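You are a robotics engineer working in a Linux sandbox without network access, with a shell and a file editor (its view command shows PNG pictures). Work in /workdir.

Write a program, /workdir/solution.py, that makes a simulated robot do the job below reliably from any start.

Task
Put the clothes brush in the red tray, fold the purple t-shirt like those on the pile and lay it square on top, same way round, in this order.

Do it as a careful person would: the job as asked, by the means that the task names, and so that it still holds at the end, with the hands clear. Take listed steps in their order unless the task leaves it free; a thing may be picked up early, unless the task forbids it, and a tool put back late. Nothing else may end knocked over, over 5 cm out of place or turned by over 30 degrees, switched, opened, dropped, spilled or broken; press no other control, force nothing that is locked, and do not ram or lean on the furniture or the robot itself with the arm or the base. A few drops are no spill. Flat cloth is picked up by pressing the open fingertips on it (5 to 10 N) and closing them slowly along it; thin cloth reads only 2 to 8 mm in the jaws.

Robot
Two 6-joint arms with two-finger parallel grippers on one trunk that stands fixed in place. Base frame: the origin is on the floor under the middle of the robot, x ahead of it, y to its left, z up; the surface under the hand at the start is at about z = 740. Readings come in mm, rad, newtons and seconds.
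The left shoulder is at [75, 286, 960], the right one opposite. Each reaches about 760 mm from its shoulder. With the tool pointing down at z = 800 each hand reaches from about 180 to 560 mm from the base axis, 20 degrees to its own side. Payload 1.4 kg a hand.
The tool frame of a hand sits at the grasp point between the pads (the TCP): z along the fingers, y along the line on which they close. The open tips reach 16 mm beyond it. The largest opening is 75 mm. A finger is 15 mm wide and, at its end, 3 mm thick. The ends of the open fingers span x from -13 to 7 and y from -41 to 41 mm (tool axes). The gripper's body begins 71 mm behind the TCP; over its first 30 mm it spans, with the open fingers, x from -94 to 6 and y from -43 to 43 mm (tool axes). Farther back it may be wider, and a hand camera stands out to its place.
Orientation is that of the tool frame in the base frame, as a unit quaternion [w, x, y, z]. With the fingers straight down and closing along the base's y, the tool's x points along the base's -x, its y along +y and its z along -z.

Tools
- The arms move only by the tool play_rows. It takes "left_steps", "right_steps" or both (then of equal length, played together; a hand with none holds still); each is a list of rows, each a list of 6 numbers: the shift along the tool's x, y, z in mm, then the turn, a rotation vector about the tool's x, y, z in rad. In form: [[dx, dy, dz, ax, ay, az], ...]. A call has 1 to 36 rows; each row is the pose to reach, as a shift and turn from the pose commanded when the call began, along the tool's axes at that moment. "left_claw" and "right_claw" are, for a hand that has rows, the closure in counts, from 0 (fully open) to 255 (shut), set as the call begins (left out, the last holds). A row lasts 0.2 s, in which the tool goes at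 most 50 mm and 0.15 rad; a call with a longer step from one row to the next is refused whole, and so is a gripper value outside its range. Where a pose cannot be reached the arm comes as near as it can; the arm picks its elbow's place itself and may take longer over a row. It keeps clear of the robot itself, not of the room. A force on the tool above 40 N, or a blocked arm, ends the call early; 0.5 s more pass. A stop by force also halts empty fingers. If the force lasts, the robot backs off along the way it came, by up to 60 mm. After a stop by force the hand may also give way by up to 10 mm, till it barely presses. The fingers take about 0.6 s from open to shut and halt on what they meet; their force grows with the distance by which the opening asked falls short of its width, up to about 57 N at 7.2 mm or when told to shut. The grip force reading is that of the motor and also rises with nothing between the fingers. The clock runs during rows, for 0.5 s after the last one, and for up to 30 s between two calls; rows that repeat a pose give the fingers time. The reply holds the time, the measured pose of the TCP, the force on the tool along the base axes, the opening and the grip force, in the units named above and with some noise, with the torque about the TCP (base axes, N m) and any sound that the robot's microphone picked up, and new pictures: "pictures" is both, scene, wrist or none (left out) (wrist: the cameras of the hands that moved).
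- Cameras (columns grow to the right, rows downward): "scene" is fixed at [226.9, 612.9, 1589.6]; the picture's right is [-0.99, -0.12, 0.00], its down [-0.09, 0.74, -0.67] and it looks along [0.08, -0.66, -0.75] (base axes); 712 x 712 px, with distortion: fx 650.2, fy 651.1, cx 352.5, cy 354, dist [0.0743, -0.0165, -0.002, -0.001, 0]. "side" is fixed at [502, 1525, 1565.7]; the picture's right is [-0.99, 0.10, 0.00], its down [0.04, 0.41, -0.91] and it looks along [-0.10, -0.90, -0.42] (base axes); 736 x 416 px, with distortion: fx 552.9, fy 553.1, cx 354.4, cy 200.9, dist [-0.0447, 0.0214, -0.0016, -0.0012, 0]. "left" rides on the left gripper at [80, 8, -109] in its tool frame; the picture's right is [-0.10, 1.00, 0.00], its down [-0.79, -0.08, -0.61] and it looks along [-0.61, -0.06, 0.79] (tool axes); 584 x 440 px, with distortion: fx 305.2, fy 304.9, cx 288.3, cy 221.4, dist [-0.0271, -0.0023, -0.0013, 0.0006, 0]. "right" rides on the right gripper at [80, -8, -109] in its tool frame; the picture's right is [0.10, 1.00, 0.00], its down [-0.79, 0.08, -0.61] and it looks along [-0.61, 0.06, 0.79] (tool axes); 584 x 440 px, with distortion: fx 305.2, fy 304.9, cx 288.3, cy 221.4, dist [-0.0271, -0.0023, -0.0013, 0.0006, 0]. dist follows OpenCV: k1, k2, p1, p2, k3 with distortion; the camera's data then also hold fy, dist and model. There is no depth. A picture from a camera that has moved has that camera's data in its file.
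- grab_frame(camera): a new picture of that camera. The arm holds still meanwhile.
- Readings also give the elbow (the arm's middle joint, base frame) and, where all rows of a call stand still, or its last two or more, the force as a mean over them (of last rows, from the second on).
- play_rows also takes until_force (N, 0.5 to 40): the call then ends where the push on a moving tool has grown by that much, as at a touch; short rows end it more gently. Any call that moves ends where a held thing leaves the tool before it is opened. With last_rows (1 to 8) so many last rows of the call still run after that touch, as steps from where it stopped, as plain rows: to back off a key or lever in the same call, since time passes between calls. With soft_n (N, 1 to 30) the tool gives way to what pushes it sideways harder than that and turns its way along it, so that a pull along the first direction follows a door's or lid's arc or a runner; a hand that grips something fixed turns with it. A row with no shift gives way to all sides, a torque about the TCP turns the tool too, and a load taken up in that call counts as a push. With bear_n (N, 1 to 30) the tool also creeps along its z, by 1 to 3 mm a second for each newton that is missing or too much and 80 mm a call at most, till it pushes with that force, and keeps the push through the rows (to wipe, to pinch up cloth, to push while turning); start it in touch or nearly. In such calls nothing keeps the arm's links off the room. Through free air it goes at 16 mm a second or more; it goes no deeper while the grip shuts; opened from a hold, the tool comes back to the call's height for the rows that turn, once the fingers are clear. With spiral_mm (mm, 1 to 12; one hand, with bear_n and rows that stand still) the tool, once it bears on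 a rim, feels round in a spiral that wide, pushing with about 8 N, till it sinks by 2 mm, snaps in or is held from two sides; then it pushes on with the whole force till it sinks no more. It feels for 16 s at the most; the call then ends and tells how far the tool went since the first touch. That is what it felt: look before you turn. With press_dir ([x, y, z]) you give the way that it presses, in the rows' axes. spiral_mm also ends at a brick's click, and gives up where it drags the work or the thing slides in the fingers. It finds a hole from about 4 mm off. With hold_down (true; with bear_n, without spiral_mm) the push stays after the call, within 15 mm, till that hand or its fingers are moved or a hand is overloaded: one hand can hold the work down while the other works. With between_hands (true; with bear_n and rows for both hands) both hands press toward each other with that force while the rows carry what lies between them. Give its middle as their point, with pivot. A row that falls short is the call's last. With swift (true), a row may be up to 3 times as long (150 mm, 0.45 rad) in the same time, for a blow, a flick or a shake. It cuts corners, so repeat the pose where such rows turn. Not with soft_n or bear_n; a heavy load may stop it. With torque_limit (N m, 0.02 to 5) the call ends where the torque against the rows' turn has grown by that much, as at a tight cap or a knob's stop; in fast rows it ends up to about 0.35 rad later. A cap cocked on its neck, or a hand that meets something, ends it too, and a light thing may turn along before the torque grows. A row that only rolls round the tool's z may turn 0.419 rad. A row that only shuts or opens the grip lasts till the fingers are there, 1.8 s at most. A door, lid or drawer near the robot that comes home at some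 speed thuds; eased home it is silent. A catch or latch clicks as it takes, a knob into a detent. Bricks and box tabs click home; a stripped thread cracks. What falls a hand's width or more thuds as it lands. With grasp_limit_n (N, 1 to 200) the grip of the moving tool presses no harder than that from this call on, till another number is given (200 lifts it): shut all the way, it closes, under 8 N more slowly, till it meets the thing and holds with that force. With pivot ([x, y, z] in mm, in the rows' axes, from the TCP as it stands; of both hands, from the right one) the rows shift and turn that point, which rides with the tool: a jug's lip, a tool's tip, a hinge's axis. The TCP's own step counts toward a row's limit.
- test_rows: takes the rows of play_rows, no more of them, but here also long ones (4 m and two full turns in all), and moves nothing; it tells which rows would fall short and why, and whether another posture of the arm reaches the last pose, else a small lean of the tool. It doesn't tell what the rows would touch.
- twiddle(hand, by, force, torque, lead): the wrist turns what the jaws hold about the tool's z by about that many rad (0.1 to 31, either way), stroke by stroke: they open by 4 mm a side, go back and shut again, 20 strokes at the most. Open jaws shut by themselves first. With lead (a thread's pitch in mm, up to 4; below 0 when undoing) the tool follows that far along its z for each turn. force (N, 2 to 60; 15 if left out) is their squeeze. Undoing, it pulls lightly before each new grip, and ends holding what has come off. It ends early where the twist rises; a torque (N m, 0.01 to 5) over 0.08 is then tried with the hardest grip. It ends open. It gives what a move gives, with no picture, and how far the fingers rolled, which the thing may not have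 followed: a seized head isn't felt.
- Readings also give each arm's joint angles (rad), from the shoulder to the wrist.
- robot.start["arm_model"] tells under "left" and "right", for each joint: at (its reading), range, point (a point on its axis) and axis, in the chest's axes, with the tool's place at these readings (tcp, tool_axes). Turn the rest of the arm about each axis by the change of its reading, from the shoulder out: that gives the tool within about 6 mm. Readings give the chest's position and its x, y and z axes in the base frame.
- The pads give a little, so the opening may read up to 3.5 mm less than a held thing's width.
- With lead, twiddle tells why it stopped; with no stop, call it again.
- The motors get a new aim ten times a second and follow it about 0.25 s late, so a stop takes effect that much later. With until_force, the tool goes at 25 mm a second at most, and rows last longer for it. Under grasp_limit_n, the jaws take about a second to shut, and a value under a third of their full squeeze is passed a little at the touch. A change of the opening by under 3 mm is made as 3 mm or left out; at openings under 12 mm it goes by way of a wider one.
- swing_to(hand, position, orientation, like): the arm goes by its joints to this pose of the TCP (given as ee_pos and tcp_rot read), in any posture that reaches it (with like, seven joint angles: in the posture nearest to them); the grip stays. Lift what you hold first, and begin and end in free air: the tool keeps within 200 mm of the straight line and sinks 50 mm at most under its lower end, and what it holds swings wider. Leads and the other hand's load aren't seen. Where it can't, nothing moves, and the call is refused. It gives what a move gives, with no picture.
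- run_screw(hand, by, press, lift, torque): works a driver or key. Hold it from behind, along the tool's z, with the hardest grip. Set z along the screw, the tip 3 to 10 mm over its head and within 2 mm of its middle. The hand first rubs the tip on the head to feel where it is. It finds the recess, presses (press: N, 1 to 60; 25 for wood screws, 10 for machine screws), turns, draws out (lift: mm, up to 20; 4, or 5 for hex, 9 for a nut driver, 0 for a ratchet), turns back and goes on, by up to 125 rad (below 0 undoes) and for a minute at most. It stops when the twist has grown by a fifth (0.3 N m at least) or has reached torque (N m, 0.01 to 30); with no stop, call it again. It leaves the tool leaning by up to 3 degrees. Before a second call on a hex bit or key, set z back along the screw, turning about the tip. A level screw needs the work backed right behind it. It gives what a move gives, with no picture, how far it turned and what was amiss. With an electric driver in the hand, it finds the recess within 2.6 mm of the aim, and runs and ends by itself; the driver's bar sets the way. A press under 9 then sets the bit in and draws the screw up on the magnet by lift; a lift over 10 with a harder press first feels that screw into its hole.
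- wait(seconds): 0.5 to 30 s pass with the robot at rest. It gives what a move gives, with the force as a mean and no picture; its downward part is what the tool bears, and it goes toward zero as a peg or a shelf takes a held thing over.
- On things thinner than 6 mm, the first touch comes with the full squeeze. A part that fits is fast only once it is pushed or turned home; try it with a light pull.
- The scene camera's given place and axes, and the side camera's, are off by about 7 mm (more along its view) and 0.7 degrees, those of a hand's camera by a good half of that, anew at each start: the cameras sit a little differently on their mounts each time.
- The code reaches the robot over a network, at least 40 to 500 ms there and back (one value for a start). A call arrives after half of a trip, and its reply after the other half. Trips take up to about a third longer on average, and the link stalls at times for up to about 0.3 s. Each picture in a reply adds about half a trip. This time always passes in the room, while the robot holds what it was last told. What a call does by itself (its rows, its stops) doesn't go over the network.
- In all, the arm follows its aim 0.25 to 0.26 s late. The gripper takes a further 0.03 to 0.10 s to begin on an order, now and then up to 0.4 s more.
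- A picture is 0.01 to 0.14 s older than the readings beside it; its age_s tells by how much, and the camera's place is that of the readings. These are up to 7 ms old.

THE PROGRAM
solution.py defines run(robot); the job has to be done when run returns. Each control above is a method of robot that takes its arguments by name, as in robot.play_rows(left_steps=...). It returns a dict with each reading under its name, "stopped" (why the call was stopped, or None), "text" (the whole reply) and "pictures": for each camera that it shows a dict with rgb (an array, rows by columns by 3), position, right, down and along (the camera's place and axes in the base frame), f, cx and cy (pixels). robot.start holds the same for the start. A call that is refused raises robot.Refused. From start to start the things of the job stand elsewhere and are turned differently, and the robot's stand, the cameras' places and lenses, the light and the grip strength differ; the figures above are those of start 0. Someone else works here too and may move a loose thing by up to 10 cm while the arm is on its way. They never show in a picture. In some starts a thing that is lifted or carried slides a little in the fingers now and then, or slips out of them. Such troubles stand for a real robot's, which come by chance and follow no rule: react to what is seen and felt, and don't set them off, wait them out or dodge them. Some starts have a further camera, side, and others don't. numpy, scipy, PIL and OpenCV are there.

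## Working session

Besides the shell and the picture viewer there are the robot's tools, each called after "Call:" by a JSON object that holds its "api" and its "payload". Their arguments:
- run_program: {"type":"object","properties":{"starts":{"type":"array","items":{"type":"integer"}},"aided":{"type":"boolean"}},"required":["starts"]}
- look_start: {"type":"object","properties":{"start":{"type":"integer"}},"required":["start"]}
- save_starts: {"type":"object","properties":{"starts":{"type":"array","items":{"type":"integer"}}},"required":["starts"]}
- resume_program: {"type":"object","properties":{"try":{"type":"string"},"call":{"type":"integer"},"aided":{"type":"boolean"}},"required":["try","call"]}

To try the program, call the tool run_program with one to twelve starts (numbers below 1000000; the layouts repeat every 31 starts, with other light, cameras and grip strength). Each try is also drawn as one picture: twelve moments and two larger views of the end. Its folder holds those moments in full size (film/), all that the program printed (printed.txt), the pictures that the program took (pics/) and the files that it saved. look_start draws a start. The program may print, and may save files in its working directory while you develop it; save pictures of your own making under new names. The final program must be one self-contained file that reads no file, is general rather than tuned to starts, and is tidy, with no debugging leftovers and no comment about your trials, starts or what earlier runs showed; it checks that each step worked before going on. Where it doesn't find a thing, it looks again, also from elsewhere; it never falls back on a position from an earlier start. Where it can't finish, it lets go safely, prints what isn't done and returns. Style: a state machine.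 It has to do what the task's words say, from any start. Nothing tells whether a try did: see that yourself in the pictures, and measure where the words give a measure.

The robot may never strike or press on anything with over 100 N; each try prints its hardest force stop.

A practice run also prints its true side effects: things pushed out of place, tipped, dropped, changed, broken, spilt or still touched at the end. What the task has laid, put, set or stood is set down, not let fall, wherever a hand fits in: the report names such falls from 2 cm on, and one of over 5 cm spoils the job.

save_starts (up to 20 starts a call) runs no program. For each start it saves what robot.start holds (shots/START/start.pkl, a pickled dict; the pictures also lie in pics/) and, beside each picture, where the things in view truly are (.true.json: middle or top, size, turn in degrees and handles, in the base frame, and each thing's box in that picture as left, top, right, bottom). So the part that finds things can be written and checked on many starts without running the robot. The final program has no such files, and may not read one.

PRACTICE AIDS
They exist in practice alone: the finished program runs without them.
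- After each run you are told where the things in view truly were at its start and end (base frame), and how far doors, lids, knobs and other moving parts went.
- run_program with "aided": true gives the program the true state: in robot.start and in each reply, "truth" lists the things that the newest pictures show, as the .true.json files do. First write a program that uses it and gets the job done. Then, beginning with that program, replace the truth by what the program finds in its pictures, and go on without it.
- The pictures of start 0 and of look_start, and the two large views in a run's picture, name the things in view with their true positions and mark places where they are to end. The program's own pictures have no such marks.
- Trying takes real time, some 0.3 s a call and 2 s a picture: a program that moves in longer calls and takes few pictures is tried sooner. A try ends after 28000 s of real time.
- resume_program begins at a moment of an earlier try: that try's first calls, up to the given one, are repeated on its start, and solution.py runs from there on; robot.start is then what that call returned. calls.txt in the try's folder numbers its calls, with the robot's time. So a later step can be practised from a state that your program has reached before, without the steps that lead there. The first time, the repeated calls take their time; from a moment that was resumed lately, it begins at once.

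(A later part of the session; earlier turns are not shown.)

```bash
cd /workdir; cat src/1_geometry.py src/2_sight.py
```

```text
"""Put the brush in the tray, fold the t-shirt and lay it square on the pile.

Lengths are in mm and angles in degrees, in the robot's base frame.
A pose is (position, rotation matrix) of a TCP; a spot is (x, y, heading) on the table.
"""
import itertools
import re
from collections import Counter

import cv2
import numpy as np
from scipy.optimize import least_squares
from scipy.spatial import cKDTree
from scipy.spatial.transform import Rotation

HANDS = ("left", "right")
SIDE = {"left": 1, "right": -1}
ARM_BASE = {"left": np.array([60.0, 300.0]), "right": np.array([60.0, -300.0])}
DOWN = np.diag([-1.0, 1.0, -1.0])
UP = np.array([0.0, 0.0, 1.0])
TIP = np.array([0.0, 0.0, 16.0])
HAND_CAMERA = np.array([80.0, 0.0, -109.0])
HAND_BODY = np.array([(x, y, z) for x in (6.0, -44, -94) for y in (-43, 0, 43) for z in (-71, -101)])

TABLE = 740.0
CLOTH = TABLE + 2
BRUSH_TOP = TABLE + 34
TRAY_FLOOR = TABLE + 4
PILE_TOP = TABLE + 41
PILE_LENGTH, PILE_WIDTH = 244.0, 215.0


class Trouble(Exception):
    """A step did not go as it should."""


# ---------------------------------------------------------------- geometry

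def turn(axis, angle):
    c, s = np.cos(np.radians(angle)), np.sin(np.radians(angle))
    return np.array({"x": [[1, 0, 0], [0, c, -s], [0, s, c]],
                     "y": [[c, 0, s], [0, 1, 0], [-s, 0, c]],
                     "z": [[c, -s, 0], [s, c, 0], [0, 0, 1]]}[axis])


def facing(heading, lean=0.0, roll=0.0):
    """Fingers down and closing across the heading, leaning ahead and rolled to the left."""
    return turn("z", heading) @ turn("x", roll) @ turn("y", -lean) @ DOWN


def bearing(vector):
    return float(np.degrees(np.arctan2(vector[1], vector[0])))


def azimuth(hand, point):
    return bearing(np.asarray(point)[:2] - ARM_BASE[hand])


def nearest_axis(heading, wanted):
    """Of a line's two headings, the one nearer to the wanted heading."""
    return wanted + (heading - wanted + 90) % 180 - 90


def at(spot, ahead=0.0, left=0.0):
    return spot[:2] + turn("z", spot[2])[:2, :2] @ [ahead, left]


def local(spot, points):
    return (np.asarray(points)[..., :2] - spot[:2]) @ turn("z", spot[2])[:2, :2]


def apart(a, b):
    return float(np.hypot(a[0] - b[0], a[1] - b[1]))


def tip_of(pose):
    return pose[0] + pose[1] @ TIP


def tips_at(point, height, rotation):
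    """The pose with the finger ends over a point and their lowest edge at a height."""
    return np.r_[point[:2], height + 7 * abs(rotation[2, 0])] - rotation @ TIP, rotation


def moved(pose, shift):
    return pose[0] + shift, pose[1]


def posture(hand, pose):
    """The arm at a pose: its leeway, and the places of its joints from the base to the wrist."""
    position, rotation = pose
    fingers = rotation[:, 2]
    wrist = position - rotation @ (44.1, 0, 166.4)
    outward, across, _ = turn("z", azimuth(hand, wrist)).T
    link = fingers - across * (fingers @ across)
    link /= np.linalg.norm(link)
    root = np.r_[ARM_BASE[hand], 960] + 20 * outward
    line = wrist - 73.9 * link - root
    upper, fore, span = 264.0, 252.2, np.linalg.norm(line)
    elbow = np.arccos(np.clip((upper ** 2 + fore ** 2 - span ** 2) / (2 * upper * fore), -1, 1))
    rise = np.arctan2(line[2], line @ outward) + np.arccos(
        np.clip((upper ** 2 + span ** 2 - fore ** 2) / (2 * upper * span), -1, 1))
    shoulder, bend = np.pi / 2 - rise, elbow - 0.2402
    pitch = rise + bend - np.pi - np.arctan2(link[2], link @ outward)
    sway = np.arcsin(np.clip(fingers @ across, -1, 1))
    hinge = np.cross(link, across)
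    twist = np.arctan2(np.cross(hinge, rotation[:, 0]) @ fingers, -hinge @ rotation[:, 0])
    limits = (2.059 - shoulder, shoulder + 1.536, bend - 0.035, 3.054 - bend,
              1.536 - abs(pitch), 1.536 - abs(sway), 2.059 - abs(twist))
    joints = [root - 100 * UP, root, root + upper * (np.cos(rise) * outward + np.sin(rise) * UP),
              root + line, wrist]
    return min((upper + fore - span) / 3, np.degrees(min(limits))), joints


def leeway(hand, pose, lifts=(0,)):
    """How far a pose lies inside the arm's range: degrees to a joint limit or spare reach / 3."""
    return min(posture(hand, moved(pose, lift * UP))[0] for lift in lifts)


def sight_clearance(eye, targets, hand, pose):
    """How far the lines of sight to the targets pass from the arm and the hand's body."""
    joints = posture(hand, pose)[1]
    links = np.concatenate([np.linspace(a, b, 7) for a, b in zip(joints, joints[1:])])
    body = pose[0] + np.r_[HAND_BODY, [HAND_CAMERA, (40, 0, -115)]] @ pose[1].T
    lines = np.atleast_2d(targets) - eye
    lines /= np.linalg.norm(lines, axis=1, keepdims=True)
    gaps = [np.linalg.norm(np.cross(points[:, None] - eye, lines), axis=2).min(0) for points in (links, body)]
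    return np.minimum(gaps[0] - 55, gaps[1] - 25)


def over_pile(pile, points, margin):
    return np.all(abs(local(pile, points)) < np.array([PILE_LENGTH, PILE_WIDTH]) / 2 + margin, axis=-1)


def hand_clear(pose, pile):
    """Whether the hand's body and camera stay off the table and the pile."""
    points = pose[0] + np.r_[HAND_BODY, [HAND_CAMERA]] @ pose[1].T
    points[-1, 2] -= 16
    return bool(np.all(points[:, 2] > np.where(over_pile(pile, points, 20), PILE_TOP + 10, TABLE + 16)))


# ---------------------------------------------------------------- sight

PURPLE, RED, WOOD = 43.0, -4.0, -57.0
WORK_AREA = np.array([[150.0, -780.0], [900.0, 640.0]])


def prism(length, width, corner, heights):
    """Vertices of an upright block with rounded corners."""
    ring = [np.array([np.sign(c) * (length / 2 - corner), np.sign(s) * (width / 2 - corner)])
            + corner * np.array([c, s])
            for c, s in ((np.cos(a), np.sin(a)) for a in np.radians(np.arange(11.25, 360, 22.5)))]
    return np.array([[*point, z] for z in heights for point in ring])


BRUSH = prism(130, 44, 20, (TABLE + 15, BRUSH_TOP + 1))
TRAY = prism(190, 110, 0, (TABLE, TABLE + 28))
PILE = prism(227, 201, 38, (TABLE + 8, PILE_TOP - 3)) @ turn("z", 1.5) + (-1.6, -0.7, 0)
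STACK = prism(234, 206, 34, (TABLE + 8, PILE_TOP + 22))
FINGERS = np.array([(x, side * y, z) for xs, y, z in (((6, -6), 2, 16), ((7, -34), 11, -29))
                    for x in xs for side in (1, -1)], float)
NECK = 484.0
HALF_SHIRT = [(0, 182), (293, 183), (279, 219), (378, 280), (388, 273), (460, 146),
              (490, 74), (502, 59), (488, 38), (NECK, 0)]
STRIP_WIDTH = 210.0
HALF_STRIP = [(0, STRIP_WIDTH / 2), (440, STRIP_WIDTH / 2), (470, 100)] + HALF_SHIRT[-4:]


def garment(left, right):
    """A flat outline from its two halves, each given from the hem to the neck."""
    return np.array([(u, v, CLOTH) for u, v in left] + [(u, -v, CLOTH) for u, v in right[-2::-1]])


SHIRT = garment(HALF_SHIRT, HALF_SHIRT)
ONE_SIDE_FOLDED = {1: garment(HALF_STRIP, HALF_SHIRT), -1: garment(HALF_SHIRT, HALF_STRIP)}
STRIP = garment(HALF_STRIP, HALF_STRIP)


def evenly(polygon):
    """Points 4 mm apart along a polygon's edge."""
    ring = np.r_[polygon, polygon[:1]]
    run = np.r_[0, np.cumsum(np.linalg.norm(np.diff(ring, axis=0), axis=1))]
    marks = np.arange(0, min(run[-1], 8000), 4.0)
    return np.c_[np.interp(marks, run, ring[:, 0]), np.interp(marks, run, ring[:, 1])]


def gaps_to(polygon, points):
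    """Distance of each point from the edge of a polygon."""
    edges = np.roll(polygon, -1, axis=0) - polygon
    offsets = points[:, None] - polygon
    share = np.clip((offsets * edges).sum(2) / ((edges ** 2).sum(1) + 1e-9), 0, 1)
    return np.linalg.norm(offsets - share[..., None] * edges, axis=2).min(1)


class View:
    """A picture with its camera, corrected by a shift (mm) and a rotation vector (rad)."""

    def __init__(self, picture, correction):
        self.picture = picture
        self.eye = np.asarray(picture["position"]) + correction[:3]
        self.axes = Rotation.from_rotvec(correction[3:]).apply(
            np.array([picture["right"], picture["down"], picture["along"]]))
        self.lens = np.array([[picture["f"], 0, picture["cx"]],
                              [0, picture.get("fy", picture["f"]), picture["cy"]], [0, 0, 1.0]])
        self.distortion = np.asarray(picture.get("dist", np.zeros(5)), float)
        self.tint = None

    def pixels(self, points):
        seen = (np.reshape(points, (-1, 3)) - self.eye) @ self.axes.T
        flat = cv2.projectPoints(seen, np.zeros(3), np.zeros(3), self.lens, self.distortion)[0]
        return flat.reshape(*np.shape(points)[:-1], 2)

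    def onto(self, pixels, height):
        """Where the rays through these pixels meet a level plane."""
        flat = cv2.undistortPoints(np.reshape(pixels, (-1, 1, 2)).astype(float),
                                   self.lens, self.distortion)[:, 0]
        rays = np.c_[flat, np.ones(len(flat))] @ self.axes
        return self.eye[:2] + rays[:, :2] * (height - self.eye[2]) / np.minimum(rays[:, 2:], -1e-3)

    def sample(self, layer, points):
        where = self.pixels(points).astype(np.float32)
        return cv2.remap(layer, where[..., 0], where[..., 1], cv2.INTER_LINEAR)

    def strength(self, hue):
        """How strongly each pixel has this hue, taking the table's colour as grey."""
        if self.tint is None:
            light = np.log(cv2.GaussianBlur(self.picture["rgb"].astype(np.float32), (0, 0), 0.7) + 6)
            light[..., ::2] -= light[..., 1:2]
            grid = np.stack(np.meshgrid(np.arange(200, 800, 15.0), np.arange(-650, 550, 15.0), TABLE), -1)
            table = self.sample(light, grid[:, :, 0]).reshape(-1, 3)
            table = table[table[:, 1] > 1]
            grey = np.median(table[table[:, 1] > np.median(table[:, 1])], axis=0)
            self.tint = (light - grey)[..., ::2]
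        axes = turn("z", hue)[:2, :2].astype(np.float32)
        along, aside = np.moveaxis(self.tint @ axes, -1, 0)
        return along * (abs(aside) < 0.4 * along)

    def outlines(self, hue, height):
        """The outlines of this hue in the work area, as points 4 mm apart at a height."""
        mask = (self.strength(hue) > 0.22).astype(np.uint8)
        mask = cv2.morphologyEx(mask, cv2.MORPH_OPEN, np.ones((3, 3), np.uint8))
        mask = cv2.resize(mask, None, fx=2, fy=2, interpolation=cv2.INTER_NEAREST)
        found = []
        for contour in cv2.findContours(mask, cv2.RETR_EXTERNAL, cv2.CHAIN_APPROX_NONE)[0]:
            if len(contour) < 100:
                continue
            points = self.onto(contour[:, 0] / 2 - 0.25, height)
            points = cv2.blur(np.r_[points[-4:], points, points[:4]], (1, 9))[4:-4]
            middle = points.mean(0)
            if np.all(middle > WORK_AREA[0]) and np.all(middle < WORK_AREA[1]):
                found.append(evenly(points))
        return found

    def silhouette(self, shape, spot, height):
        """The outline that a shape at a spot shows, cast onto a level plane."""
        points = shape @ turn("z", spot[2]).T + [spot[0], spot[1], 0]
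        scale = (self.eye[2] - height) / (self.eye[2] - points[:, 2:])
        cast = self.eye[:2] + (points[:, :2] - self.eye[:2]) * scale
        if np.ptp(shape[:, 2]) == 0:
            return cast
        return cast[cv2.convexHull(cast.astype(np.float32), returnPoints=False)[:, 0]]

    def in_frame(self, points, height):
        where = self.pixels(np.c_[points, np.full(len(points), height)])
        return np.all((where > 3) & (where < np.array(self.picture["rgb"].shape[1::-1]) - 4), axis=1)

    def match(self, shape, outline, height, guess):
        """Fit a shape to an outline; gives the spot and the share of its edge that bears it out."""
        spot = np.asarray(guess, float)
        soft = not any(shape is crisp for crisp in (BRUSH, TRAY, SHIRT))
        for slack in (15.0, 7.0 if soft and shape is not PILE else 3.0):
            spot = spot + least_squares(
                lambda step: gaps_to(self.silhouette(shape, spot + step, height), outline), np.zeros(3),
                loss="cauchy", f_scale=slack, xtol=1e-2, ftol=1e-3, max_nfev=25).x
        edge = evenly(self.silhouette(shape, spot, height))
        shown = edge[self.in_frame(edge, height)]
        met = cKDTree(outline).query(shown)[0] < (12 if soft else 7)
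        return spot, met.sum() / max(len(shown), 0.55 * len(edge))

    def find(self, shape, hue, need, hint=None):
        """The spot of a thing of known shape and hue, or None if too little of its edge shows."""
        height = shape[:, 2].mean()
        full = cv2.contourArea(cv2.convexHull(shape[:, :2].astype(np.float32)))
        best = None
        for outline in self.outlines(hue, height):
            moments = cv2.moments(outline.astype(np.float32))
            guesses = [] if hint is None or cKDTree(outline).query(hint[:2])[0] > 250 else [hint]
            whole = self.in_frame(outline, height)
            if 0.3 * full < moments["m00"] < 2.2 * full:
                middle = np.array([moments["m10"], moments["m01"]]) / moments["m00"]
                heading = bearing((moments["mu20"] - moments["mu02"], 2 * moments["mu11"])) / 2
                guess = np.r_[middle - 0.8 * shape[:, :2].mean(0), 0 if hue == PURPLE else heading]
                guesses.append(guess)
                if not whole.all():
                    guesses.append(guess + np.r_[0.5 * (outline[~whole].mean(0) - middle), 0])
            for guess in guesses if whole.sum() > 20 else ():
                spot, share = self.match(shape, outline[whole], height, guess)
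                if share > need:
                    best, need = spot, share
        return best

    def measure_strip(self, strip):
        """The folded strip's spot and mean width, from its two flanks and its two ends."""
        edge = np.concatenate(self.outlines(PURPLE, CLOTH) or [np.zeros((0, 2))])
        half_thickness = 4 + np.clip(local(strip, edge)[:, :1], 0, NECK) / 60
        u, v = local(strip, edge + (self.eye[:2] - edge) * half_thickness / (self.eye[2] - CLOTH)).T
        flanks = []
        for side in (1, -1):
            bands = {mark: side * v[(abs(u - mark) < 15) & (abs(side * v - 102) < 36)] for mark in range(35, 440, 25)}
            marks = [(mark, side * np.percentile(band, 25)) for mark, band in bands.items() if len(band) > 3]
            if len(marks) < 5:
                return strip, STRIP_WIDTH
            flanks.append(np.polyfit(*np.transpose(marks), 1))
        slope, aside = np.mean(flanks, axis=0)
        ends = [u[(abs(u - end) < 25) & (abs(v) < half)] - end for end, half in ((0, 70), (NECK, 30))]
        ahead = np.mean([np.median(end) for end in ends if len(end) > 8] or [0])
        return (np.r_[at(strip, ahead, aside), strip[2] + bearing((1, slope))],
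                np.polyval(flanks[0] - flanks[1], NECK / 2))

    def overhang(self, shape, spot):
        """How far purple cloth shows beyond a shape at a spot."""
        height = shape[:, 2].mean()
        edge = self.silhouette(shape, spot, height).astype(np.float32)
        return max((-cv2.pointPolygonTest(edge, (float(x), float(y)), True)
                    for outline in self.outlines(PURPLE, height) for x, y in outline), default=np.inf)

    def shows_shift(self, earlier, shape, hue, spot):
        """Whether the thing's hue shows near its spot where an earlier view had none."""
        height, ticks = shape[:, 2].mean(), np.arange(-260.0, 261.0, 4)
        middle = at(spot, *shape[:, :2].mean(0))
        grid = np.stack(np.meshgrid(middle[0] + ticks, middle[1] + ticks, height), -1)[:, :, 0]
        before = cv2.dilate(earlier.sample(earlier.strength(hue), grid), np.ones((5, 5), np.uint8))
        new = (self.sample(self.strength(hue), grid) > 0.3) & (before < 0.2)
        points = grid[cv2.erode(new.astype(np.uint8), np.ones((2, 2), np.uint8)) > 0][:, :2]
        edge = self.silhouette(shape, spot, height).astype(np.float32)
        outside = [-cv2.pointPolygonTest(edge, (float(x), float(y)), True) for x, y in points]
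        return sum(6 < gap < 110 for gap in outside) > 12

    def find_fingertips(self, pose):
        """The pixel of the shut fingers' end in front of the shirt, or None."""
        tip, search, size = tip_of(pose), 38, 17
        sight = (tip - self.eye) / np.linalg.norm(tip - self.eye)
        across = np.cross(sight, UP) / np.linalg.norm(np.cross(sight, UP))
        plane = np.array([across, np.cross(sight, across)])
        ticks = np.arange(-search - size, search + size + 1.0)
        purple = self.sample(self.strength(PURPLE), tip + np.stack(np.meshgrid(ticks, ticks), -1) @ plane)
        wedge = np.zeros((2 * size + 1,) * 2, np.float32)
        corners = (FINGERS - TIP) @ pose[1].T @ plane.T + size
        cv2.fillConvexPoly(wedge, cv2.convexHull(np.round(corners * 16).astype(np.int32)), 1.0, shift=4)
        if np.mean(purple > 0.3) < 0.2:
            return None
        cover = np.clip((0.9 - purple / np.median(purple[purple > 0.3])) / 0.35, 0, 1).astype(np.float32)
        misfit = cv2.matchTemplate(cover, cv2.GaussianBlur(wedge, (0, 0), 1.5), cv2.TM_SQDIFF) / wedge.size
        least, _, where, _ = cv2.minMaxLoc(misfit)
        return self.pixels(tip + (np.array(where) - search) @ plane) if least < 0.04 else None


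def showing_pose(hand, point, eye):
    """A pose with the fingertips on the cloth, turned so that the camera sees them."""
    def merit(option):
        pose = option[0]
        return min(sight_clearance(eye, tip_of(pose), hand, pose)[0], 45) - option[1]

    options = [(tips_at(point, CLOTH, facing(azimuth(hand, point) + swing, lean, roll)),
                0.3 * (abs(lean) + abs(roll)) + 0.03 * abs(swing))
               for swing, lean, roll in itertools.product((-60, -30, 0, 30, 60), (-15, 0, 15, 30), (-24, -12, 0, 12, 24))]
    return max((option for option in options if leeway(hand, option[0], (-15, 80)) > 6
                and (option[0][0] + option[0][1] @ HAND_CAMERA)[0] > 200), key=merit)[0]


def reconcile(touches):
    """The camera's correction and each hand's level offset that best explain where fingertips were seen."""
    spread = np.r_[np.full(3, 6.0), np.full(3, np.radians(0.45)), np.full(4, 3.0)]

    def unpack(values):
        values = values * spread
        return values[:6], dict(zip(HANDS, values[6:].reshape(2, 2)))

    def misfit(values):
        correction, offsets = unpack(values)
        gaps = [View(picture, correction).onto(pixel, CLOTH + 4)[0] - tip[:2] - offsets[hand]
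                for hand, picture, pixel, tip in touches]
        return np.r_[values, np.ravel(gaps) / 2.5]

    return unpack(least_squares(misfit, np.zeros(10), loss="soft_l1", f_scale=2).x)
```

```bash
cd /workdir; cat src/3_motion.py src/4_brush.py src/5_cloth.py
```

```text
# ---------------------------------------------------------------- motion

OPEN, SHUT = 0, 255
ROW_SHIFT, ROW_TURN, ROWS_PER_CALL = 49.0, 0.147, 36


def claw_for(opening):
    return int(np.clip(round((75 - opening) * 255 / 75), OPEN, SHUT))


def parking_pose(hand, eye):
    """A pose out to the hand's own side that hides the least of the table from the camera."""
    table = np.array([(x, y, TABLE) for x in range(190, 780, 50) for y in range(-600, 500, 50)])
    poses = [(np.r_[at(np.r_[ARM_BASE[hand], SIDE[hand] * heading], radius), 920], facing(SIDE[hand] * heading, 10))
             for heading, radius in ((85, 270), (100, 270), (115, 400), (130, 420))]
    return min(poses, key=lambda pose: np.sum(sight_clearance(eye, table, hand, pose) < 0))


def drawn_back(hand, pose):
    """A pose above the given one and nearer to the arm's base, to come in from."""
    return moved(pose, turn("z", azimuth(hand, pose[0])) @ (-35, 0, 105))


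def pressed(hand, pose, depth):
    """The aim that presses the fingertips straight down at a pose, though the soft arm gives way outward."""
    give = 0.33 * turn("z", azimuth(hand, pose[0]))[:2, 0] + 0.38 * pose[1][:2, 2]
    return moved(pose, -depth * np.r_[give, 1])


def between(start, end, share):
    rotation = Rotation.from_matrix(start[1].T @ end[1]).as_rotvec() * share
    return start[0] + (end[0] - start[0]) * share, start[1] @ Rotation.from_rotvec(rotation).as_matrix()


def around(hand, start, end, share):
    """Like between, but on an arc round the arm's base."""
    base = np.r_[ARM_BASE[hand], 0]
    angles = [azimuth(hand, pose[0]) for pose in (start, end)]
    ends = [(turn("z", -a) @ (p - base), turn("z", -a) @ r) for a, (p, r) in zip(angles, (start, end))]
    position, rotation = between(*ends, share)
    swing = turn("z", angles[0] + (angles[1] - angles[0]) * share)
    return base + swing @ position, swing @ rotation


def strides(start, end, step):
    angle = np.arccos(np.clip((np.trace(start[1].T @ end[1]) - 1) / 2, -1, 1))
    return max(np.linalg.norm(end[0] - start[0]) / step, angle / ROW_TURN)


class Arms:
    """Takes the hands through poses. A way maps each moving hand to a list of poses."""

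    def __init__(self, robot):
        self.robot = robot
        self.reply = robot.start
        self.offset = {hand: np.zeros(3) for hand in HANDS}
        self.aim = {hand: self.pose(hand) for hand in HANDS}
        self.goal = dict(self.aim)
        self.lag = {hand: np.zeros(3) for hand in HANDS}
        self.claw = {hand: OPEN for hand in HANDS}
        self.astray = set()
        eye = np.asarray(robot.start["pictures"]["scene"]["position"])
        self.parking = {hand: parking_pose(hand, eye) for hand in HANDS}

    def pose(self, hand):
        w, x, y, z = self.reply[hand + "_tcp_rot"]
        return self.reply[hand + "_ee_pos"] + self.offset[hand], Rotation.from_quat([x, y, z, w]).as_matrix()

    def correct(self, hand, shift):
        """The hand truly lies by this shift from where it was believed to be."""
        self.offset[hand] = self.offset[hand] + shift
        self.aim[hand], self.goal[hand] = moved(self.aim[hand], shift), moved(self.goal[hand], shift)

    def opening(self, hand):
        return self.reply[hand + "_gripper_width"]

    def miss(self, hand):
        return tip_of(self.goal[hand]) - tip_of(self.pose(hand))

    def steps(self, way):
        """Rows for play_rows: shifts and turns from the commanded pose, in its axes."""
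        rows = {}
        for hand, poses in way.items():
            origin, axes = self.aim[hand]
            rows[hand + "_steps"] = [np.r_[axes.T @ (p - origin), Rotation.from_matrix(axes.T @ r).as_rotvec()]
                                     .tolist() for p, r in poses]
        return rows

    def play(self, way, claw=None, **options):
        if claw is not None:
            options.update({hand + "_claw": claw for hand in way})
            self.claw.update({hand: claw for hand in way})
        self.reply = self.robot.play_rows(**self.steps(way), **options)
        short = re.search(r"out of reach[^(]*\(row (\d+):.*short by ([\d.]+) mm", self.reply["text"])
        for hand, poses in way.items():
            self.aim[hand] = poses[int(short[1]) - 1 if short else -1]
            if self.reply["stopped"] or short and float(short[2]) > 15:
                self.aim[hand] = self.pose(hand)
        if self.reply["stopped"] or short:
            self.astray.update(way)
        if self.reply["stopped"]:
            raise Trouble(f"the move was stopped: {self.reply['stopped']}")
        return not short

    def move(self, way, step=ROW_SHIFT, hold=0, claw=None, arc=False, **options):
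        """Go through the way's poses, all hands in step; False if a pose was out of reach."""
        rows = {hand: [self.aim[hand]] for hand in way}
        for poses in zip(*way.values()):
            legs = {hand: (rows[hand][-1], moved(pose, self.lag[hand])) for hand, pose in zip(way, poses)}
            count = max(1, int(np.ceil(max(strides(*leg, step) for leg in legs.values()))))
            while True:
                shares = np.arange(1, count + 1) / count
                new = {hand: [around(hand, *leg, s) if arc else between(*leg, s) for s in shares]
                       for hand, leg in legs.items()}
                excess = max(strides(a, b, step) for hand in way
                             for a, b in zip([rows[hand][-1]] + new[hand], new[hand]))
                if excess <= 1.001:
                    break
                count += 1
            for hand in way:
                rows[hand] += new[hand]
        rows = {hand: poses[1:] + poses[-1:] * hold for hand, poses in rows.items()}
        self.goal.update({hand: poses[-1] for hand, poses in way.items()})
        total = len(next(iter(rows.values())))
        return all(self.play({hand: poses[first:first + ROWS_PER_CALL] for hand, poses in rows.items()},
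                             claw, **options) for first in range(0, total, ROWS_PER_CALL))

    def travel(self, way, **options):
        """A long move through free air."""
        for hand in way:
            self.lag[hand] = np.zeros(3)
        return self.move(way, arc=True, **options)

    def shift(self, hands, shift, **options):
        return self.move({hand: [moved(self.goal[hand], shift)] for hand in hands}, **options)

    def allow_for_lag(self, hands, share=(1, 1, 1)):
        """The soft joints rest off their aim: from now on, aim beyond by as much."""
        for hand in hands:
            self.lag[hand] = np.clip(self.lag[hand] + self.miss(hand) * share, -25, 25)

    def settle(self, hand, direction, tolerance):
        """Make up what the hand lacks of its goal along a direction."""
        lack = self.miss(hand) @ direction
        if abs(lack) > tolerance:
            self.lag[hand] = self.lag[hand] + lack * direction
            self.shift([hand], 0)

    def grip(self, hands, claw, **options):
        self.play({hand: [self.aim[hand]] for hand in hands}, claw, **options)

    def park(self, hands=HANDS):
        """Take the hands out of the camera's way; there, a lost command is set anew."""
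        way = {hand: [self.parking[hand]] for hand in hands if apart(self.aim[hand][0], self.parking[hand][0]) > 20}
        if way:
            self.travel(way)
        for hand in sorted(self.astray.intersection(hands)):
            position, rotation = self.parking[hand]
            x, y, z, w = Rotation.from_matrix(rotation).as_quat()
            self.reply = self.robot.swing_to(hand=hand, position=(position - self.offset[hand]).tolist(),
                                             orientation=[w, x, y, z])
            self.aim[hand] = self.goal[hand] = self.parking[hand]
            self.astray.discard(hand)


# ---------------------------------------------------------------- plans for the brush

GRASP_HEIGHT = BRUSH_TOP - 7


def upright_grasp(brush):
    """The left hand's pose straight over the brush's middle, if it reaches there."""
    pose = np.r_[brush[:2], GRASP_HEIGHT + 2], facing(nearest_axis(brush[2], azimuth("left", brush)))
    return pose if leeway("left", pose, (0, 55)) > 3 else None


def leaning_grasp(brush, pile):
    """The right hand's plainest grasp as (pose, lean), or None.

    To reach farther it leans along the brush, takes it nearer to its end, comes a little
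    askew so that the jaws turn it, and rolls.
    """
    outward = azimuth("right", brush)
    axis = np.r_[brush[:2], nearest_axis(brush[2], outward)]
    sense = np.sign(axis[2] - outward)
    options = itertools.product(range(0, 49, 4), (0, 15, 28, 36, 45), (0, 8, 16, 24), (0, 5, 10))
    for lean, offset, skew, roll in sorted(options, key=lambda o: np.dot(o, (0.15, 0.2, 0.4, 1))):
        if offset + 0.42 * skew > 46:
            continue
        pose = (np.r_[at(axis, -offset), GRASP_HEIGHT + 0.4 * roll],
                facing(axis[2] - sense * skew, lean, -sense * roll))
        if leeway("right", pose, (0, 55)) > 3 and hand_clear(pose, pile):
            return pose, lean
    return None


def relay_pose(shirt, lean):
    """Where the right hand sets the brush on the flat shirt, in the left hand's reach."""
    poses = [(np.array([x, y, GRASP_HEIGHT + 2]), facing(heading, lean))
             for x in (360, 390) for y in (20, 50) for heading in (10, 25)
             if abs(local(shirt, (x, y))[1]) < 150]
    if not poses:
        raise Trouble("there is no place to pass the brush on")
    return max(poses, key=lambda pose: leeway("right", pose, (0, 60)))


def hook_stroke(brush, pile):
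    """The right hand's two poses that pull the brush's nearer end round from behind, or None."""
    outward = azimuth("right", brush)
    axis = np.r_[brush[:2], nearest_axis(brush[2], outward + 15)]
    sense = np.sign(axis[2] - outward)
    inward = -turn("z", outward + 0.5 * nearest_axis(axis[2] + 90 - outward, 0))[:, 0]
    for margin, length, offset, height, lean, twist in itertools.product(
            (3, 0), (66, 50, 34), (32, 44), (14, 20), range(30, 75, 3), (60, -60, 80, -80, 100, -100)):
        start = tips_at(at(axis, -offset, -sense * 36), TABLE + height, facing(outward, lean) @ turn("z", twist))
        if (all(hand_clear(moved(start, share * length * inward), pile) for share in (1, 0.5, 0))
                and leeway("right", start, (0, 45)) > margin):
            return start, moved(start, length * inward)
    return None


# ---------------------------------------------------------------- plans for the shirt and the pile

HEM_PINCH, SHOULDER_PINCH = (26.0, 91.0), (442.0, 102.0)
CREASE_ROLL = 9.0
NEAREST_HEM = 184.0
STRIP_MIDDLE = 20.0
FLAP, FLAP_DRAG = 180.0, 20.0
MIDDLE_FOLD, MIDDLE_INSET, MIDDLE_DEPTH, MIDDLE_SPREAD = 241.0, 36.0, 28.0, 4.0
GATHERED = 37.0
LAY_DRAG, LAY_PITCH, LAY_RISE = 20.0, 20.0, 15.0
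LAY_LEAN = {"left": 36.0, "right": 20.0}


def far_pose(hand, point, height, least_lean=0):
    """The hand at the shirt's shoulder, leaning outward no more than its reach needs."""
    for lean in range(least_lean, 80, 2):
        pose = tips_at(point, height, facing(azimuth(hand, point), lean))
        if leeway(hand, pose) > 5:
            return pose
    raise Trouble("the shirt's shoulder is out of reach")


def near_pose(hand, point, height):
    """The hand at the hem, leaning away from the robot and, when high, from the other arm."""
    roll = -SIDE[hand] * np.clip(0.3 * (height - CLOTH), 0, 20)
    return tips_at(point, height, turn("x", roll) @ facing(SIDE[hand] * 17, -14))


def side_fold(shirt, side, middle, first):
    """The poses to pinch one side's crease, and the ways to lift it and to lay it down.

    Lifted by its crease, the side hangs down; moving outward again lays it under the body.
    The shirt ends with its middle line at y = middle. The first crease is made farther in,
    since the second fold rolls it outward.
    """
    far, near = HANDS[::side]
    pinch, lift, lay = {}, {}, {}
    for hand, (u, v) in ((far, SHOULDER_PINCH), (near, HEM_PINCH)):
        v += -CREASE_ROLL if first else CREASE_ROLL
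        start = at(shirt, u, side * v)
        start[0] = max(start[0], NEAREST_HEM + 24)
        end = np.array([start[0], middle + side * (v - 8)])
        top = end - (0, side * (FLAP + FLAP_DRAG))
        marks = [(start - (0, side * 5), 25), (0.55 * start + 0.45 * top, 95), (top, 188),
                 (end - (0, side * (80 + FLAP_DRAG)), 72), (end - (0, side * (10 + FLAP_DRAG)), 11), (end, 2)]
        if hand == far:
            pinch[hand] = far_pose(hand, start, CLOTH)
            poses = [far_pose(hand, point, CLOTH + height, 36) for point, height in marks]
        else:
            pinch[hand] = near_pose(hand, start, CLOTH)
            poses = [near_pose(hand, point, CLOTH + height) for point, height in marks]
        lift[hand], lay[hand] = [pinch[hand]] + poses[:3], poses[3:]
    return pinch, lift, lay


def across(spot, u, half_span, height, pitch=0.0):
    """Both hands side by side on a line across a spot, closing along it."""
    return {hand: tips_at(at(spot, u, SIDE[hand] * half_span), height,
                          turn("z", spot[2]) @ turn("y", -pitch) @ facing(-SIDE[hand] * 90, LAY_LEAN[hand]))
            for hand in HANDS}


def through(*stations):
    """A way through stations that each give a pose for every hand."""
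    return {hand: [station[hand] for station in stations] for hand in stations[0]}


def lay_stations(pile, half_span):
    """From hanging over the pile's far edge to lying with the fold on its near edge."""
    hanging = MIDDLE_FOLD - GATHERED
    end = -PILE_LENGTH / 2 + 0.6 * GATHERED
    top = end + hanging + LAY_DRAG
    return [across(pile, u, half_span, PILE_TOP + height, pitch) for u, height, pitch in (
        (top, hanging + LAY_RISE, 45), (top - 35, hanging - 10, 42), (end + 50, 65, 25), (end, 20, LAY_PITCH))]


def course(start, end):
    """Spots on the arc along which the pile slides sideways from start to end."""
    swing = end[2] - start[2]
    steps = [turn("z", swing * share) @ np.r_[end[:2] - start[:2], swing] / 8
             for share in (np.arange(8) + 0.5) / 8 - 0.5]
    return start + np.cumsum([np.zeros(3)] + steps, axis=0)


def slip_of(start, end):
    """The angle between the pile's sideways direction and the way that it has to go."""
    return nearest_axis(bearing(end - start) - (start[2] + end[2]) / 2 - 90, 0)


def steerable(start, end):
    return abs(slip_of(start, end)) < 22 and abs(end[2] - start[2]) < np.degrees(apart(start, end) / 300)


def laying_leeway(pile):
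    stations = lay_stations(pile, 100 - MIDDLE_INSET)
    return min(leeway(hand, pose) for station in (stations[0], stations[-1]) for hand, pose in station.items())


def laying_spot(pile, strip):
    """The spot right of the strip, of those the pile can be slid to, that both hands reach best."""
    def merit(spot):
        return (min(laying_leeway(spot), 14) - 0.12 * abs(spot[2] - pile[2]) - 0.01 * slip_of(pile, spot) ** 2
                - 0.5 * max(0, 358 - spot[0]))

    beside = min(at(strip, u, -(STRIP_WIDTH + PILE_WIDTH) / 2 - 28)[1] for u in (50, 320))
    spots = [np.array([x, beside - 2 * abs(heading), heading])
             for x in range(330, 450, 8) for heading in range(-18, 25, 3)]
    return max([pile] + [spot for spot in spots if steerable(pile, spot)], key=merit)


def push_stroke(start, end, leans):
    """The right hand's poses that slide the pile with the flat of its open fingers, lean by lean."""
    side = -np.sign(local(start, end)[1])
    ahead = -side * PILE_WIDTH / 2 * np.tan(np.radians(np.clip(slip_of(start, end), -20, 20)))
    for lean in leans:
        def pose(spot, gap):
            point = at(spot, ahead, side * (PILE_WIDTH / 2 + 7 + gap + 31 * np.tan(np.radians(max(lean, 0)))))
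            return tips_at(point, TABLE + 3, facing(spot[2] + side * 90, lean))

        stroke = [pose(start, 30)] + [pose(spot, 0) for spot in course(start, end)] + [pose(end, 30)]
        if min(leeway("right", stroke[k], (0, 65)) for k in (0, -1)) > 3:
            return stroke
    raise Trouble("the pile's flank is out of reach")
```

```bash
cd /workdir; cat src/6_job.py
```

```text
# ---------------------------------------------------------------- the job

HUES = {"brush": WOOD, "tray": RED, "shirt": PURPLE, "pile": PURPLE}
BRUSH_IN_TRAY, SHIRT_ON_PILE = "brush in the tray", "shirt folded and laid square on the pile"
PILE_IN_PLACE = "pile back in its place"
MOST_TROUBLES, MOST_VISITS = 4, 12
THINNEST = 1.5


class Job:
    """Each state is a method that returns the next state.

    After a trouble the hands let go and the job goes on from the state in self.resume.
    """

    def __init__(self, robot):
        self.robot = robot
        self.arms = Arms(robot)
        self.correction = np.zeros(6)
        self.view = None
        self.shape = {"brush": BRUSH, "tray": TRAY, "shirt": SHIRT, "pile": PILE}
        self.spot = {}
        self.home = self.destination = None
        self.folded_side, self.strip_width = 0, STRIP_WIDTH
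        self.resume = self.calibrate
        self.done = {BRUSH_IN_TRAY: False, SHIRT_ON_PILE: False, PILE_IN_PLACE: True}

    # ------------------------------------------------------------ looking

    def glance(self):
        return View(self.robot.grab_frame(camera="scene")["pictures"]["scene"], self.correction)

    def hand_view(self, hand):
        picture = self.robot.grab_frame(camera=hand)["pictures"][hand]
        return View(picture, np.r_[self.arms.offset[hand], 0, 0, 0])

    def other_views(self):
        """Views from each hand's camera held over its half of the table, then from the side camera."""
        for hand in HANDS[::-1]:
            for heading in (-15, 15):
                base = np.r_[ARM_BASE[hand], heading]
                self.arms.travel({hand: [(np.r_[at(base, 300), 1040], facing(heading, 15))]}, hold=2)
                yield self.hand_view(hand)
            self.arms.park()
        if "side" in self.robot.start["pictures"]:
            yield View(self.robot.grab_frame(camera="side")["pictures"]["side"], np.zeros(6))

    def locate(self, view, name, need):
        spot = view.find(self.shape[name], HUES[name], need, self.spot.get(name))
        if spot is not None:
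            self.spot[name] = spot
        return spot is not None

    def look(self, *names):
        self.arms.park()
        self.view = self.glance()
        for name in names:
            if not self.locate(self.view, name, 0.5):
                if not any(self.locate(view, name, 0.6) for view in self.other_views()):
                    raise Trouble(f"the {name} is not to be seen")
                self.arms.park()

    def has_moved(self, view, name):
        return view.shows_shift(self.view, self.shape[name], HUES[name], self.spot[name])

    def check_unmoved(self, *names):
        view = self.glance()
        for name in names:
            if self.has_moved(view, name):
                raise Trouble(f"the {name} has been moved")

    def touch(self, hand, point):
        """Rest the shut fingertips on the shirt; gives what the camera and the arm make of their place."""
        arms = self.arms
        pose = showing_pose(hand, point, self.view.eye)
        way = {other: [arms.parking[other]] * 2 for other in HANDS}
        way[hand] = [moved(pose, 70 * UP), moved(pose, 20 * UP)]
        arms.travel(way, claw=SHUT)
        arms.move({hand: [pose, pressed(hand, pose, 14)]}, step=12)
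        view, reached = self.glance(), arms.pose(hand)
        arms.move({hand: [pose, moved(pose, 75 * UP)]}, step=30)
        height = pose[0][2] - reached[0][2]
        pixel = view.find_fingertips(moved(reached, height * UP))
        return height, (hand, view.picture, pixel, tip_of(reached))

    def calibrate(self):
        """Bring the scene camera and the arms' readings into agreement."""
        self.look("shirt")
        touches, heights = [], {hand: [] for hand in HANDS}
        for hand in HANDS:
            for u, v in ((140, 90), (340, 110), (240, 20), (150, -30)):
                height, touch = self.touch(hand, at(self.spot["shirt"], u, SIDE[hand] * v))
                heights[hand].append(height)
                touches += [touch] if touch[2] is not None else []
                if sum(touch[0] == hand for touch in touches) == 2:
                    break
        if len(touches) < 2:
            raise Trouble("the camera does not show the fingertips")
        self.correction, offsets = reconcile(touches)
        for hand in HANDS:
            self.arms.correct(hand, np.r_[offsets[hand], np.clip(np.mean(heights[hand]), -10, 10)])
        return self.find_brush

    # ------------------------------------------------------------ the brush

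    def centred_on_brush(self, hand, pose):
        """The grasp, moved across the brush to where the hand's own camera sees it."""
        brush = self.spot["brush"]
        seen = self.hand_view(hand).find(BRUSH, WOOD, 0.5, brush)
        if seen is None:
            return pose
        if apart(seen, brush) > 45:
            raise Trouble("the brush has been moved")
        seen[2] = nearest_axis(seen[2], brush[2])
        aside = local(brush, pose[0])[1] - local(seen, pose[0])[1]
        return moved(pose, turn("z", seen[2]) @ (0, aside, 0))

    def take_brush(self, hand, pose):
        """Grasp the brush; gives the height of the grasp."""
        arms = self.arms
        arms.travel({hand: [drawn_back(hand, pose), moved(pose, 50 * UP)]}, claw=OPEN)
        arms.allow_for_lag([hand], (1, 1, 0.5))
        self.check_unmoved("brush")
        pose = self.centred_on_brush(hand, pose)
        arms.move({hand: [moved(pose, 40 * UP), pose]}, step=14)
        if arms.miss(hand)[2] < -11:
            raise Trouble("a finger came down on the brush")
        arms.settle(hand, pose[1][:, 1], 4)
        arms.grip([hand], SHUT, grasp_limit_n=200)
        self.check_brush_held(hand)
        return arms.pose(hand)[0][2]

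    def check_brush_held(self, hand):
        if not 30 < self.arms.opening(hand) < 52:
            raise Trouble("the brush is not in the hand")

    def set_brush_down(self, hand, pose):
        arms = self.arms
        self.check_brush_held(hand)
        arms.allow_for_lag([hand], (1, 1, 0))
        arms.lag[hand][2] = 0
        arms.move({hand: [moved(pose, -4 * UP)]}, step=12)
        arms.grip([hand], claw_for(62))
        arms.shift([hand], 130 * UP, step=30)

    def find_brush(self):
        self.resume = self.find_brush
        self.look("brush", "tray", "pile", "shirt")
        brush, tray = self.spot["brush"], self.spot["tray"]
        self.done[BRUSH_IN_TRAY] = np.all(abs(local(tray, [at(brush, -45), at(brush, 45)])) < (82, 38))
        if self.done[BRUSH_IN_TRAY]:
            return self.find_flat_shirt
        if upright_grasp(brush):
            return self.brush_to_tray
        return self.pass_brush if leaning_grasp(brush, self.spot["pile"]) else self.turn_brush

    def turn_brush(self):
        """Pull a brush that lies crosswise and too far out round toward the robot."""
        arms = self.arms
        stroke = hook_stroke(self.spot["brush"], self.spot["pile"])
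        if stroke is None:
            raise Trouble("the brush is out of reach")
        start, end = stroke
        arms.travel({"right": [drawn_back("right", start), moved(start, 45 * UP)]}, claw=SHUT)
        arms.allow_for_lag(["right"], (1, 1, 0.5))
        self.check_unmoved("brush")
        arms.move({"right": [start]}, step=15)
        arms.move({"right": [end]}, step=10)
        arms.move({"right": [moved(between(end, start, 0.15), 40 * UP), drawn_back("right", end)]}, step=25)
        return self.find_brush

    def pass_brush(self):
        """The right hand brings the brush to where the left one reaches it."""
        arms, pile = self.arms, self.spot["pile"]
        pose, lean = leaning_grasp(self.spot["brush"], pile)
        end = relay_pose(self.spot["shirt"], lean)
        height = self.take_brush("right", pose)
        path = [around("right", pose, end, share) for share in np.linspace(0, 1, 12)]
        low = all(hand_clear(moved(p, 35 * UP), pile) and not over_pile(pile, p[0], 75) for p in path)
        lift = (35 if low else 62) * UP
        arms.shift(["right"], lift, step=15)
        arms.allow_for_lag(["right"], (0, 0, 1))
        arms.move({"right": [moved(end, lift)]}, step=30, arc=True)
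        self.set_brush_down("right", (np.r_[end[0][:2], height + CLOTH - TABLE], end[1]))
        return self.find_brush

    def brush_to_tray(self):
        arms = self.arms
        height = self.take_brush("left", upright_grasp(self.spot["brush"]))
        arms.shift(["left"], 42 * UP, step=15)
        for _ in range(3):
            tray = self.spot["tray"]
            end = np.r_[tray[:2], height + TRAY_FLOOR - CLOTH], facing(nearest_axis(tray[2], azimuth("left", tray)))
            arms.allow_for_lag(["left"], (0, 0, 1))
            arms.move({"left": [moved(end, 40 * UP)]}, step=30, arc=True)
            if not self.has_moved(self.glance(), "tray"):
                self.set_brush_down("left", end)
                return self.find_brush
            arms.shift(["left"], 90 * UP)
            self.look("tray")
            arms.travel({"left": [moved(end, 130 * UP)]})
        raise Trouble("the tray does not stay in one place")

    # ------------------------------------------------------------ the shirt

    def pinch(self, poses, approach, opening, depth, watched=("shirt",)):
        """Press the open fingertips on the cloth and close them along it, harder if it is missed."""
        arms, hands = self.arms, list(poses)
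        arms.travel({hand: [approach[hand], moved(pose, 55 * UP), moved(pose, 14 * UP)]
                     for hand, pose in poses.items()}, claw=claw_for(opening))
        self.check_unmoved(*watched)
        for extra in (0, 7, 14):
            arms.move({hand: [poses[hand], pressed(hand, poses[hand], depth + extra)] for hand in hands}, step=12)
            arms.grip(hands, SHUT, grasp_limit_n=40)
            hands = [hand for hand in hands if arms.opening(hand) < THINNEST]
            if not hands:
                return
            arms.grip(hands, claw_for(20))
            arms.move({hand: [poses[hand], moved(poses[hand], 22 * UP)] for hand in hands}, step=12)
            arms.grip(hands, claw_for(opening))
        raise Trouble("the cloth was not pinched up")

    def check_cloth_held(self):
        if min(self.arms.opening(hand) for hand in HANDS) < THINNEST:
            raise Trouble("the shirt has slipped from a hand")

    def find_flat_shirt(self):
        self.resume = self.find_flat_shirt
        self.look("shirt")
        return self.draw_shirt if self.spot["shirt"][0] > NEAREST_HEM + 22 else self.fold_side

    def draw_shirt(self):
        """Pull a shirt whose shoulders lie too far out toward the robot by its hem."""
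        arms, shirt = self.arms, self.spot["shirt"]
        points = {hand: at(shirt, HEM_PINCH[0], SIDE[hand] * 130) for hand in HANDS}
        poses = {hand: near_pose(hand, points[hand], CLOTH) for hand in HANDS}
        self.pinch(poses, {hand: moved(poses[hand], (40, 0, 130)) for hand in HANDS}, 46, 18)
        pull = np.array([NEAREST_HEM + 4 - shirt[0], 0, 0])
        arms.move({hand: [moved(poses[hand], 10 * UP), moved(poses[hand], pull + 5 * UP)] for hand in HANDS}, step=15)
        self.check_cloth_held()
        arms.grip(HANDS, claw_for(46))
        arms.shift(HANDS, (30, 0, 130), step=30)
        return self.find_flat_shirt

    def fold_side(self):
        """Fold one side under, shifting the shirt so that the strip ends between the arms."""
        arms, shirt = self.arms, self.spot["shirt"]
        lies = at(shirt, NECK / 2)[1]
        side = -self.folded_side or (1 if lies < STRIP_MIDDLE + 15 else -1)
        wanted = STRIP_MIDDLE + (0 if self.folded_side else side * (FLAP_DRAG + 8))
        middle = side * max(side * wanted, side * lies + FLAP_DRAG + 8)
        pinch, lift, lay = side_fold(shirt, side, middle, not self.folded_side)
        far, near = HANDS[::side]
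        aside = {far: (np.array([480.0, side * 320, 900]), facing(0, 25)),
                 near: (np.array([290.0, -side * 120, 890]), facing(0))}
        self.pinch(pinch, aside, 46, 18)
        arms.move(lift, step=35, hold=1)
        self.check_cloth_held()
        arms.move(lay, step=25)
        self.check_cloth_held()
        arms.grip(HANDS, claw_for(46))
        arms.travel({hand: [moved(arms.goal[hand], (10, -side * 20, 60) if hand == near else 65 * UP), aside[hand]]
                     for hand in HANDS})
        self.spot["shirt"] = np.array([shirt[0], wanted, 0])
        self.shape["shirt"] = STRIP if self.folded_side else ONE_SIDE_FOLDED[side]
        self.folded_side = side
        return self.find_strip if self.shape["shirt"] is STRIP else self.find_flat_shirt

    def find_strip(self):
        self.resume = self.find_strip
        self.look("shirt", "pile")
        self.spot["shirt"], self.strip_width = self.view.measure_strip(self.spot["shirt"])
        pile = self.spot["pile"]
        if laying_leeway(pile) > (8 if self.home is None else 2):
            return self.fold_onto_pile
        self.destination = laying_spot(pile, self.spot["shirt"])
        if apart(pile, self.destination) > 20:
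            return self.fetch_pile
        if laying_leeway(pile) < -4:
            raise Trouble("the pile cannot be brought in reach of both hands")
        return self.fold_onto_pile

    def push_pile(self, end, leans):
        arms = self.arms
        behind, *stroke, clear = push_stroke(self.spot["pile"], end, leans)
        arms.travel({"right": [drawn_back("right", moved(behind, 30 * UP)), moved(behind, 65 * UP)]}, claw=OPEN)
        arms.allow_for_lag(["right"], (1, 1, 0))
        self.check_unmoved("pile")
        arms.move({"right": [behind]}, step=20)
        if arms.miss("right")[2] < -18:
            raise Trouble("the fingers came down on the pile")
        if self.home is None:
            self.home = self.spot["pile"]
        self.done[PILE_IN_PLACE] = False
        arms.move({"right": stroke}, step=18)
        arms.settle("right", turn("z", end[2])[:, 1], 5)
        arms.move({"right": [clear, moved(clear, 65 * UP), drawn_back("right", moved(clear, 45 * UP))]}, step=40)
        self.spot["pile"] = end

    def fetch_pile(self):
        """Only the right hand reaches the pile's place: slide the pile to where both do."""
        self.push_pile(self.destination, (0, 8, 16, 22))
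        return self.find_strip

    def fold_onto_pile(self):
        """Lift the strip by its middle, so that it hangs double, and lay it on the pile collar up."""
        arms, pile, strip = self.arms, self.spot["pile"], self.spot["shirt"]
        middle = np.r_[at(strip, MIDDLE_FOLD), strip[2]]
        poses = across(middle, 0, self.strip_width / 2 - MIDDLE_INSET, CLOTH + 4)
        self.pinch(poses, across(middle, 10, 150, CLOTH + 140), 75, MIDDLE_DEPTH, ("shirt", "pile"))
        half_span = self.strip_width / 2 - MIDDLE_INSET + MIDDLE_SPREAD
        over, touching, low, laid = lay_stations(pile, half_span)
        hanging = MIDDLE_FOLD - GATHERED + LAY_RISE
        arms.move(through(poses, across(middle, 0, half_span, CLOTH + 30),
                          across(middle, 10, half_span, CLOTH + 0.6 * hanging, 22),
                          across(middle, 25, half_span, PILE_TOP + hanging + 10, 42)), step=35)
        self.check_cloth_held()
        arms.allow_for_lag(HANDS, (0, 0, 1))
        arms.move(through(over), step=30, hold=1)
        arms.allow_for_lag(HANDS, (0.7, 0.7, 0.8))
        arms.shift(HANDS, 0, hold=2)
        self.check_cloth_held()
        for hand in HANDS:
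            arms.lag[hand] *= 0.3
        arms.move(through(touching, low), step=22)
        arms.allow_for_lag(HANDS)
        arms.move(through(laid), step=20)
        self.check_cloth_held()
        self.shape["pile"], self.resume = STACK, self.check_stack
        arms.grip(HANDS, claw_for(31))
        axes = turn("z", pile[2])
        arms.move({hand: [moved(laid[hand], axes @ (-8, 0, 32)), moved(laid[hand], axes @ (15, SIDE[hand] * 10, 95))]
                   for hand in HANDS}, step=25)
        arms.travel({"left": [(np.array([300.0, 100, 930]), facing(-50, 15))],
                     "right": [(np.array([320.0, -380, 930]), facing(20, 10))]})
        return self.check_stack

    def check_stack(self):
        """See that no cloth sticks out from the pile, and that the pile stands where it stood."""
        self.resume = self.check_stack
        self.look("pile")
        pile = self.spot["pile"]
        self.done[SHIRT_ON_PILE] = self.shape["pile"] is STACK and self.view.overhang(STACK, pile) < 25
        if self.home is None:
            return None
        self.done[PILE_IN_PLACE] = apart(pile, self.home) < 40 and abs(pile[2] - self.home[2]) < 20
        return self.return_pile if abs(local(pile, self.home)[1]) > 25 else None

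    def return_pile(self):
        pile = self.spot["pile"]
        ahead, aside = local(pile, self.home)
        straight = np.r_[at(pile, np.clip(ahead, -0.3 * abs(aside), 0.3 * abs(aside)), aside), pile[2]]
        self.push_pile(self.home if abs(slip_of(pile, self.home)) < 35 else straight, (-15, -8, 0, 8, 16))
        return self.check_stack

    # ------------------------------------------------------------ running

    def set_down(self):
        """Lower whatever the hands hold until it rests."""
        arms, way = self.arms, {}
        for hand in HANDS:
            if arms.claw[hand] == SHUT and arms.opening(hand) > THINNEST:
                pose = arms.pose(hand)
                on_pile = "pile" in self.spot and over_pile(self.spot["pile"], pose[0], 10)
                way[hand] = [moved(pose, min(0, (PILE_TOP if on_pile else TABLE) + 14 - tip_of(pose)[2]) * UP)]
        if way:
            arms.move(way, step=20)

    def open_hands(self):
        for hand in HANDS:
            if self.arms.claw[hand] == SHUT:
                self.arms.grip([hand], claw_for(self.arms.opening(hand) + 22))

    def rise(self):
        low = {hand: self.arms.pose(hand) for hand in HANDS if self.arms.pose(hand)[0][2] < 880}
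        if low:
            self.arms.move({hand: [moved(pose, 35 * UP), drawn_back(hand, moved(pose, 25 * UP))]
                            for hand, pose in low.items()}, step=30)

    def let_go(self):
        """Set down what is held, open the hands and take them clear."""
        for step in (self.set_down, self.open_hands, self.rise, self.arms.park):
            try:
                step()
            except (Trouble, self.robot.Refused) as trouble:
                print(f"while letting go: {trouble}")

    def run(self):
        state, visits, troubles = self.calibrate, Counter(), Counter()
        while state is not None:
            try:
                visits[state] += 1
                if visits[state] > MOST_VISITS:
                    raise Trouble("this step has been tried too often")
                state = state()
            except (Trouble, self.robot.Refused) as trouble:
                print(f"{state.__name__}: {trouble}")
                self.let_go()
                troubles[self.resume] += 1
                if troubles[self.resume] <= MOST_TROUBLES:
                    state = self.resume
                elif self.home is not None and self.resume != self.check_stack:
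                    state = self.check_stack
                else:
                    state = None
        undone = [step for step, done in self.done.items() if not done]
        print("Not done: " + "; ".join(undone) if undone else "Done.")


def run(robot):
    Job(robot).run()
```

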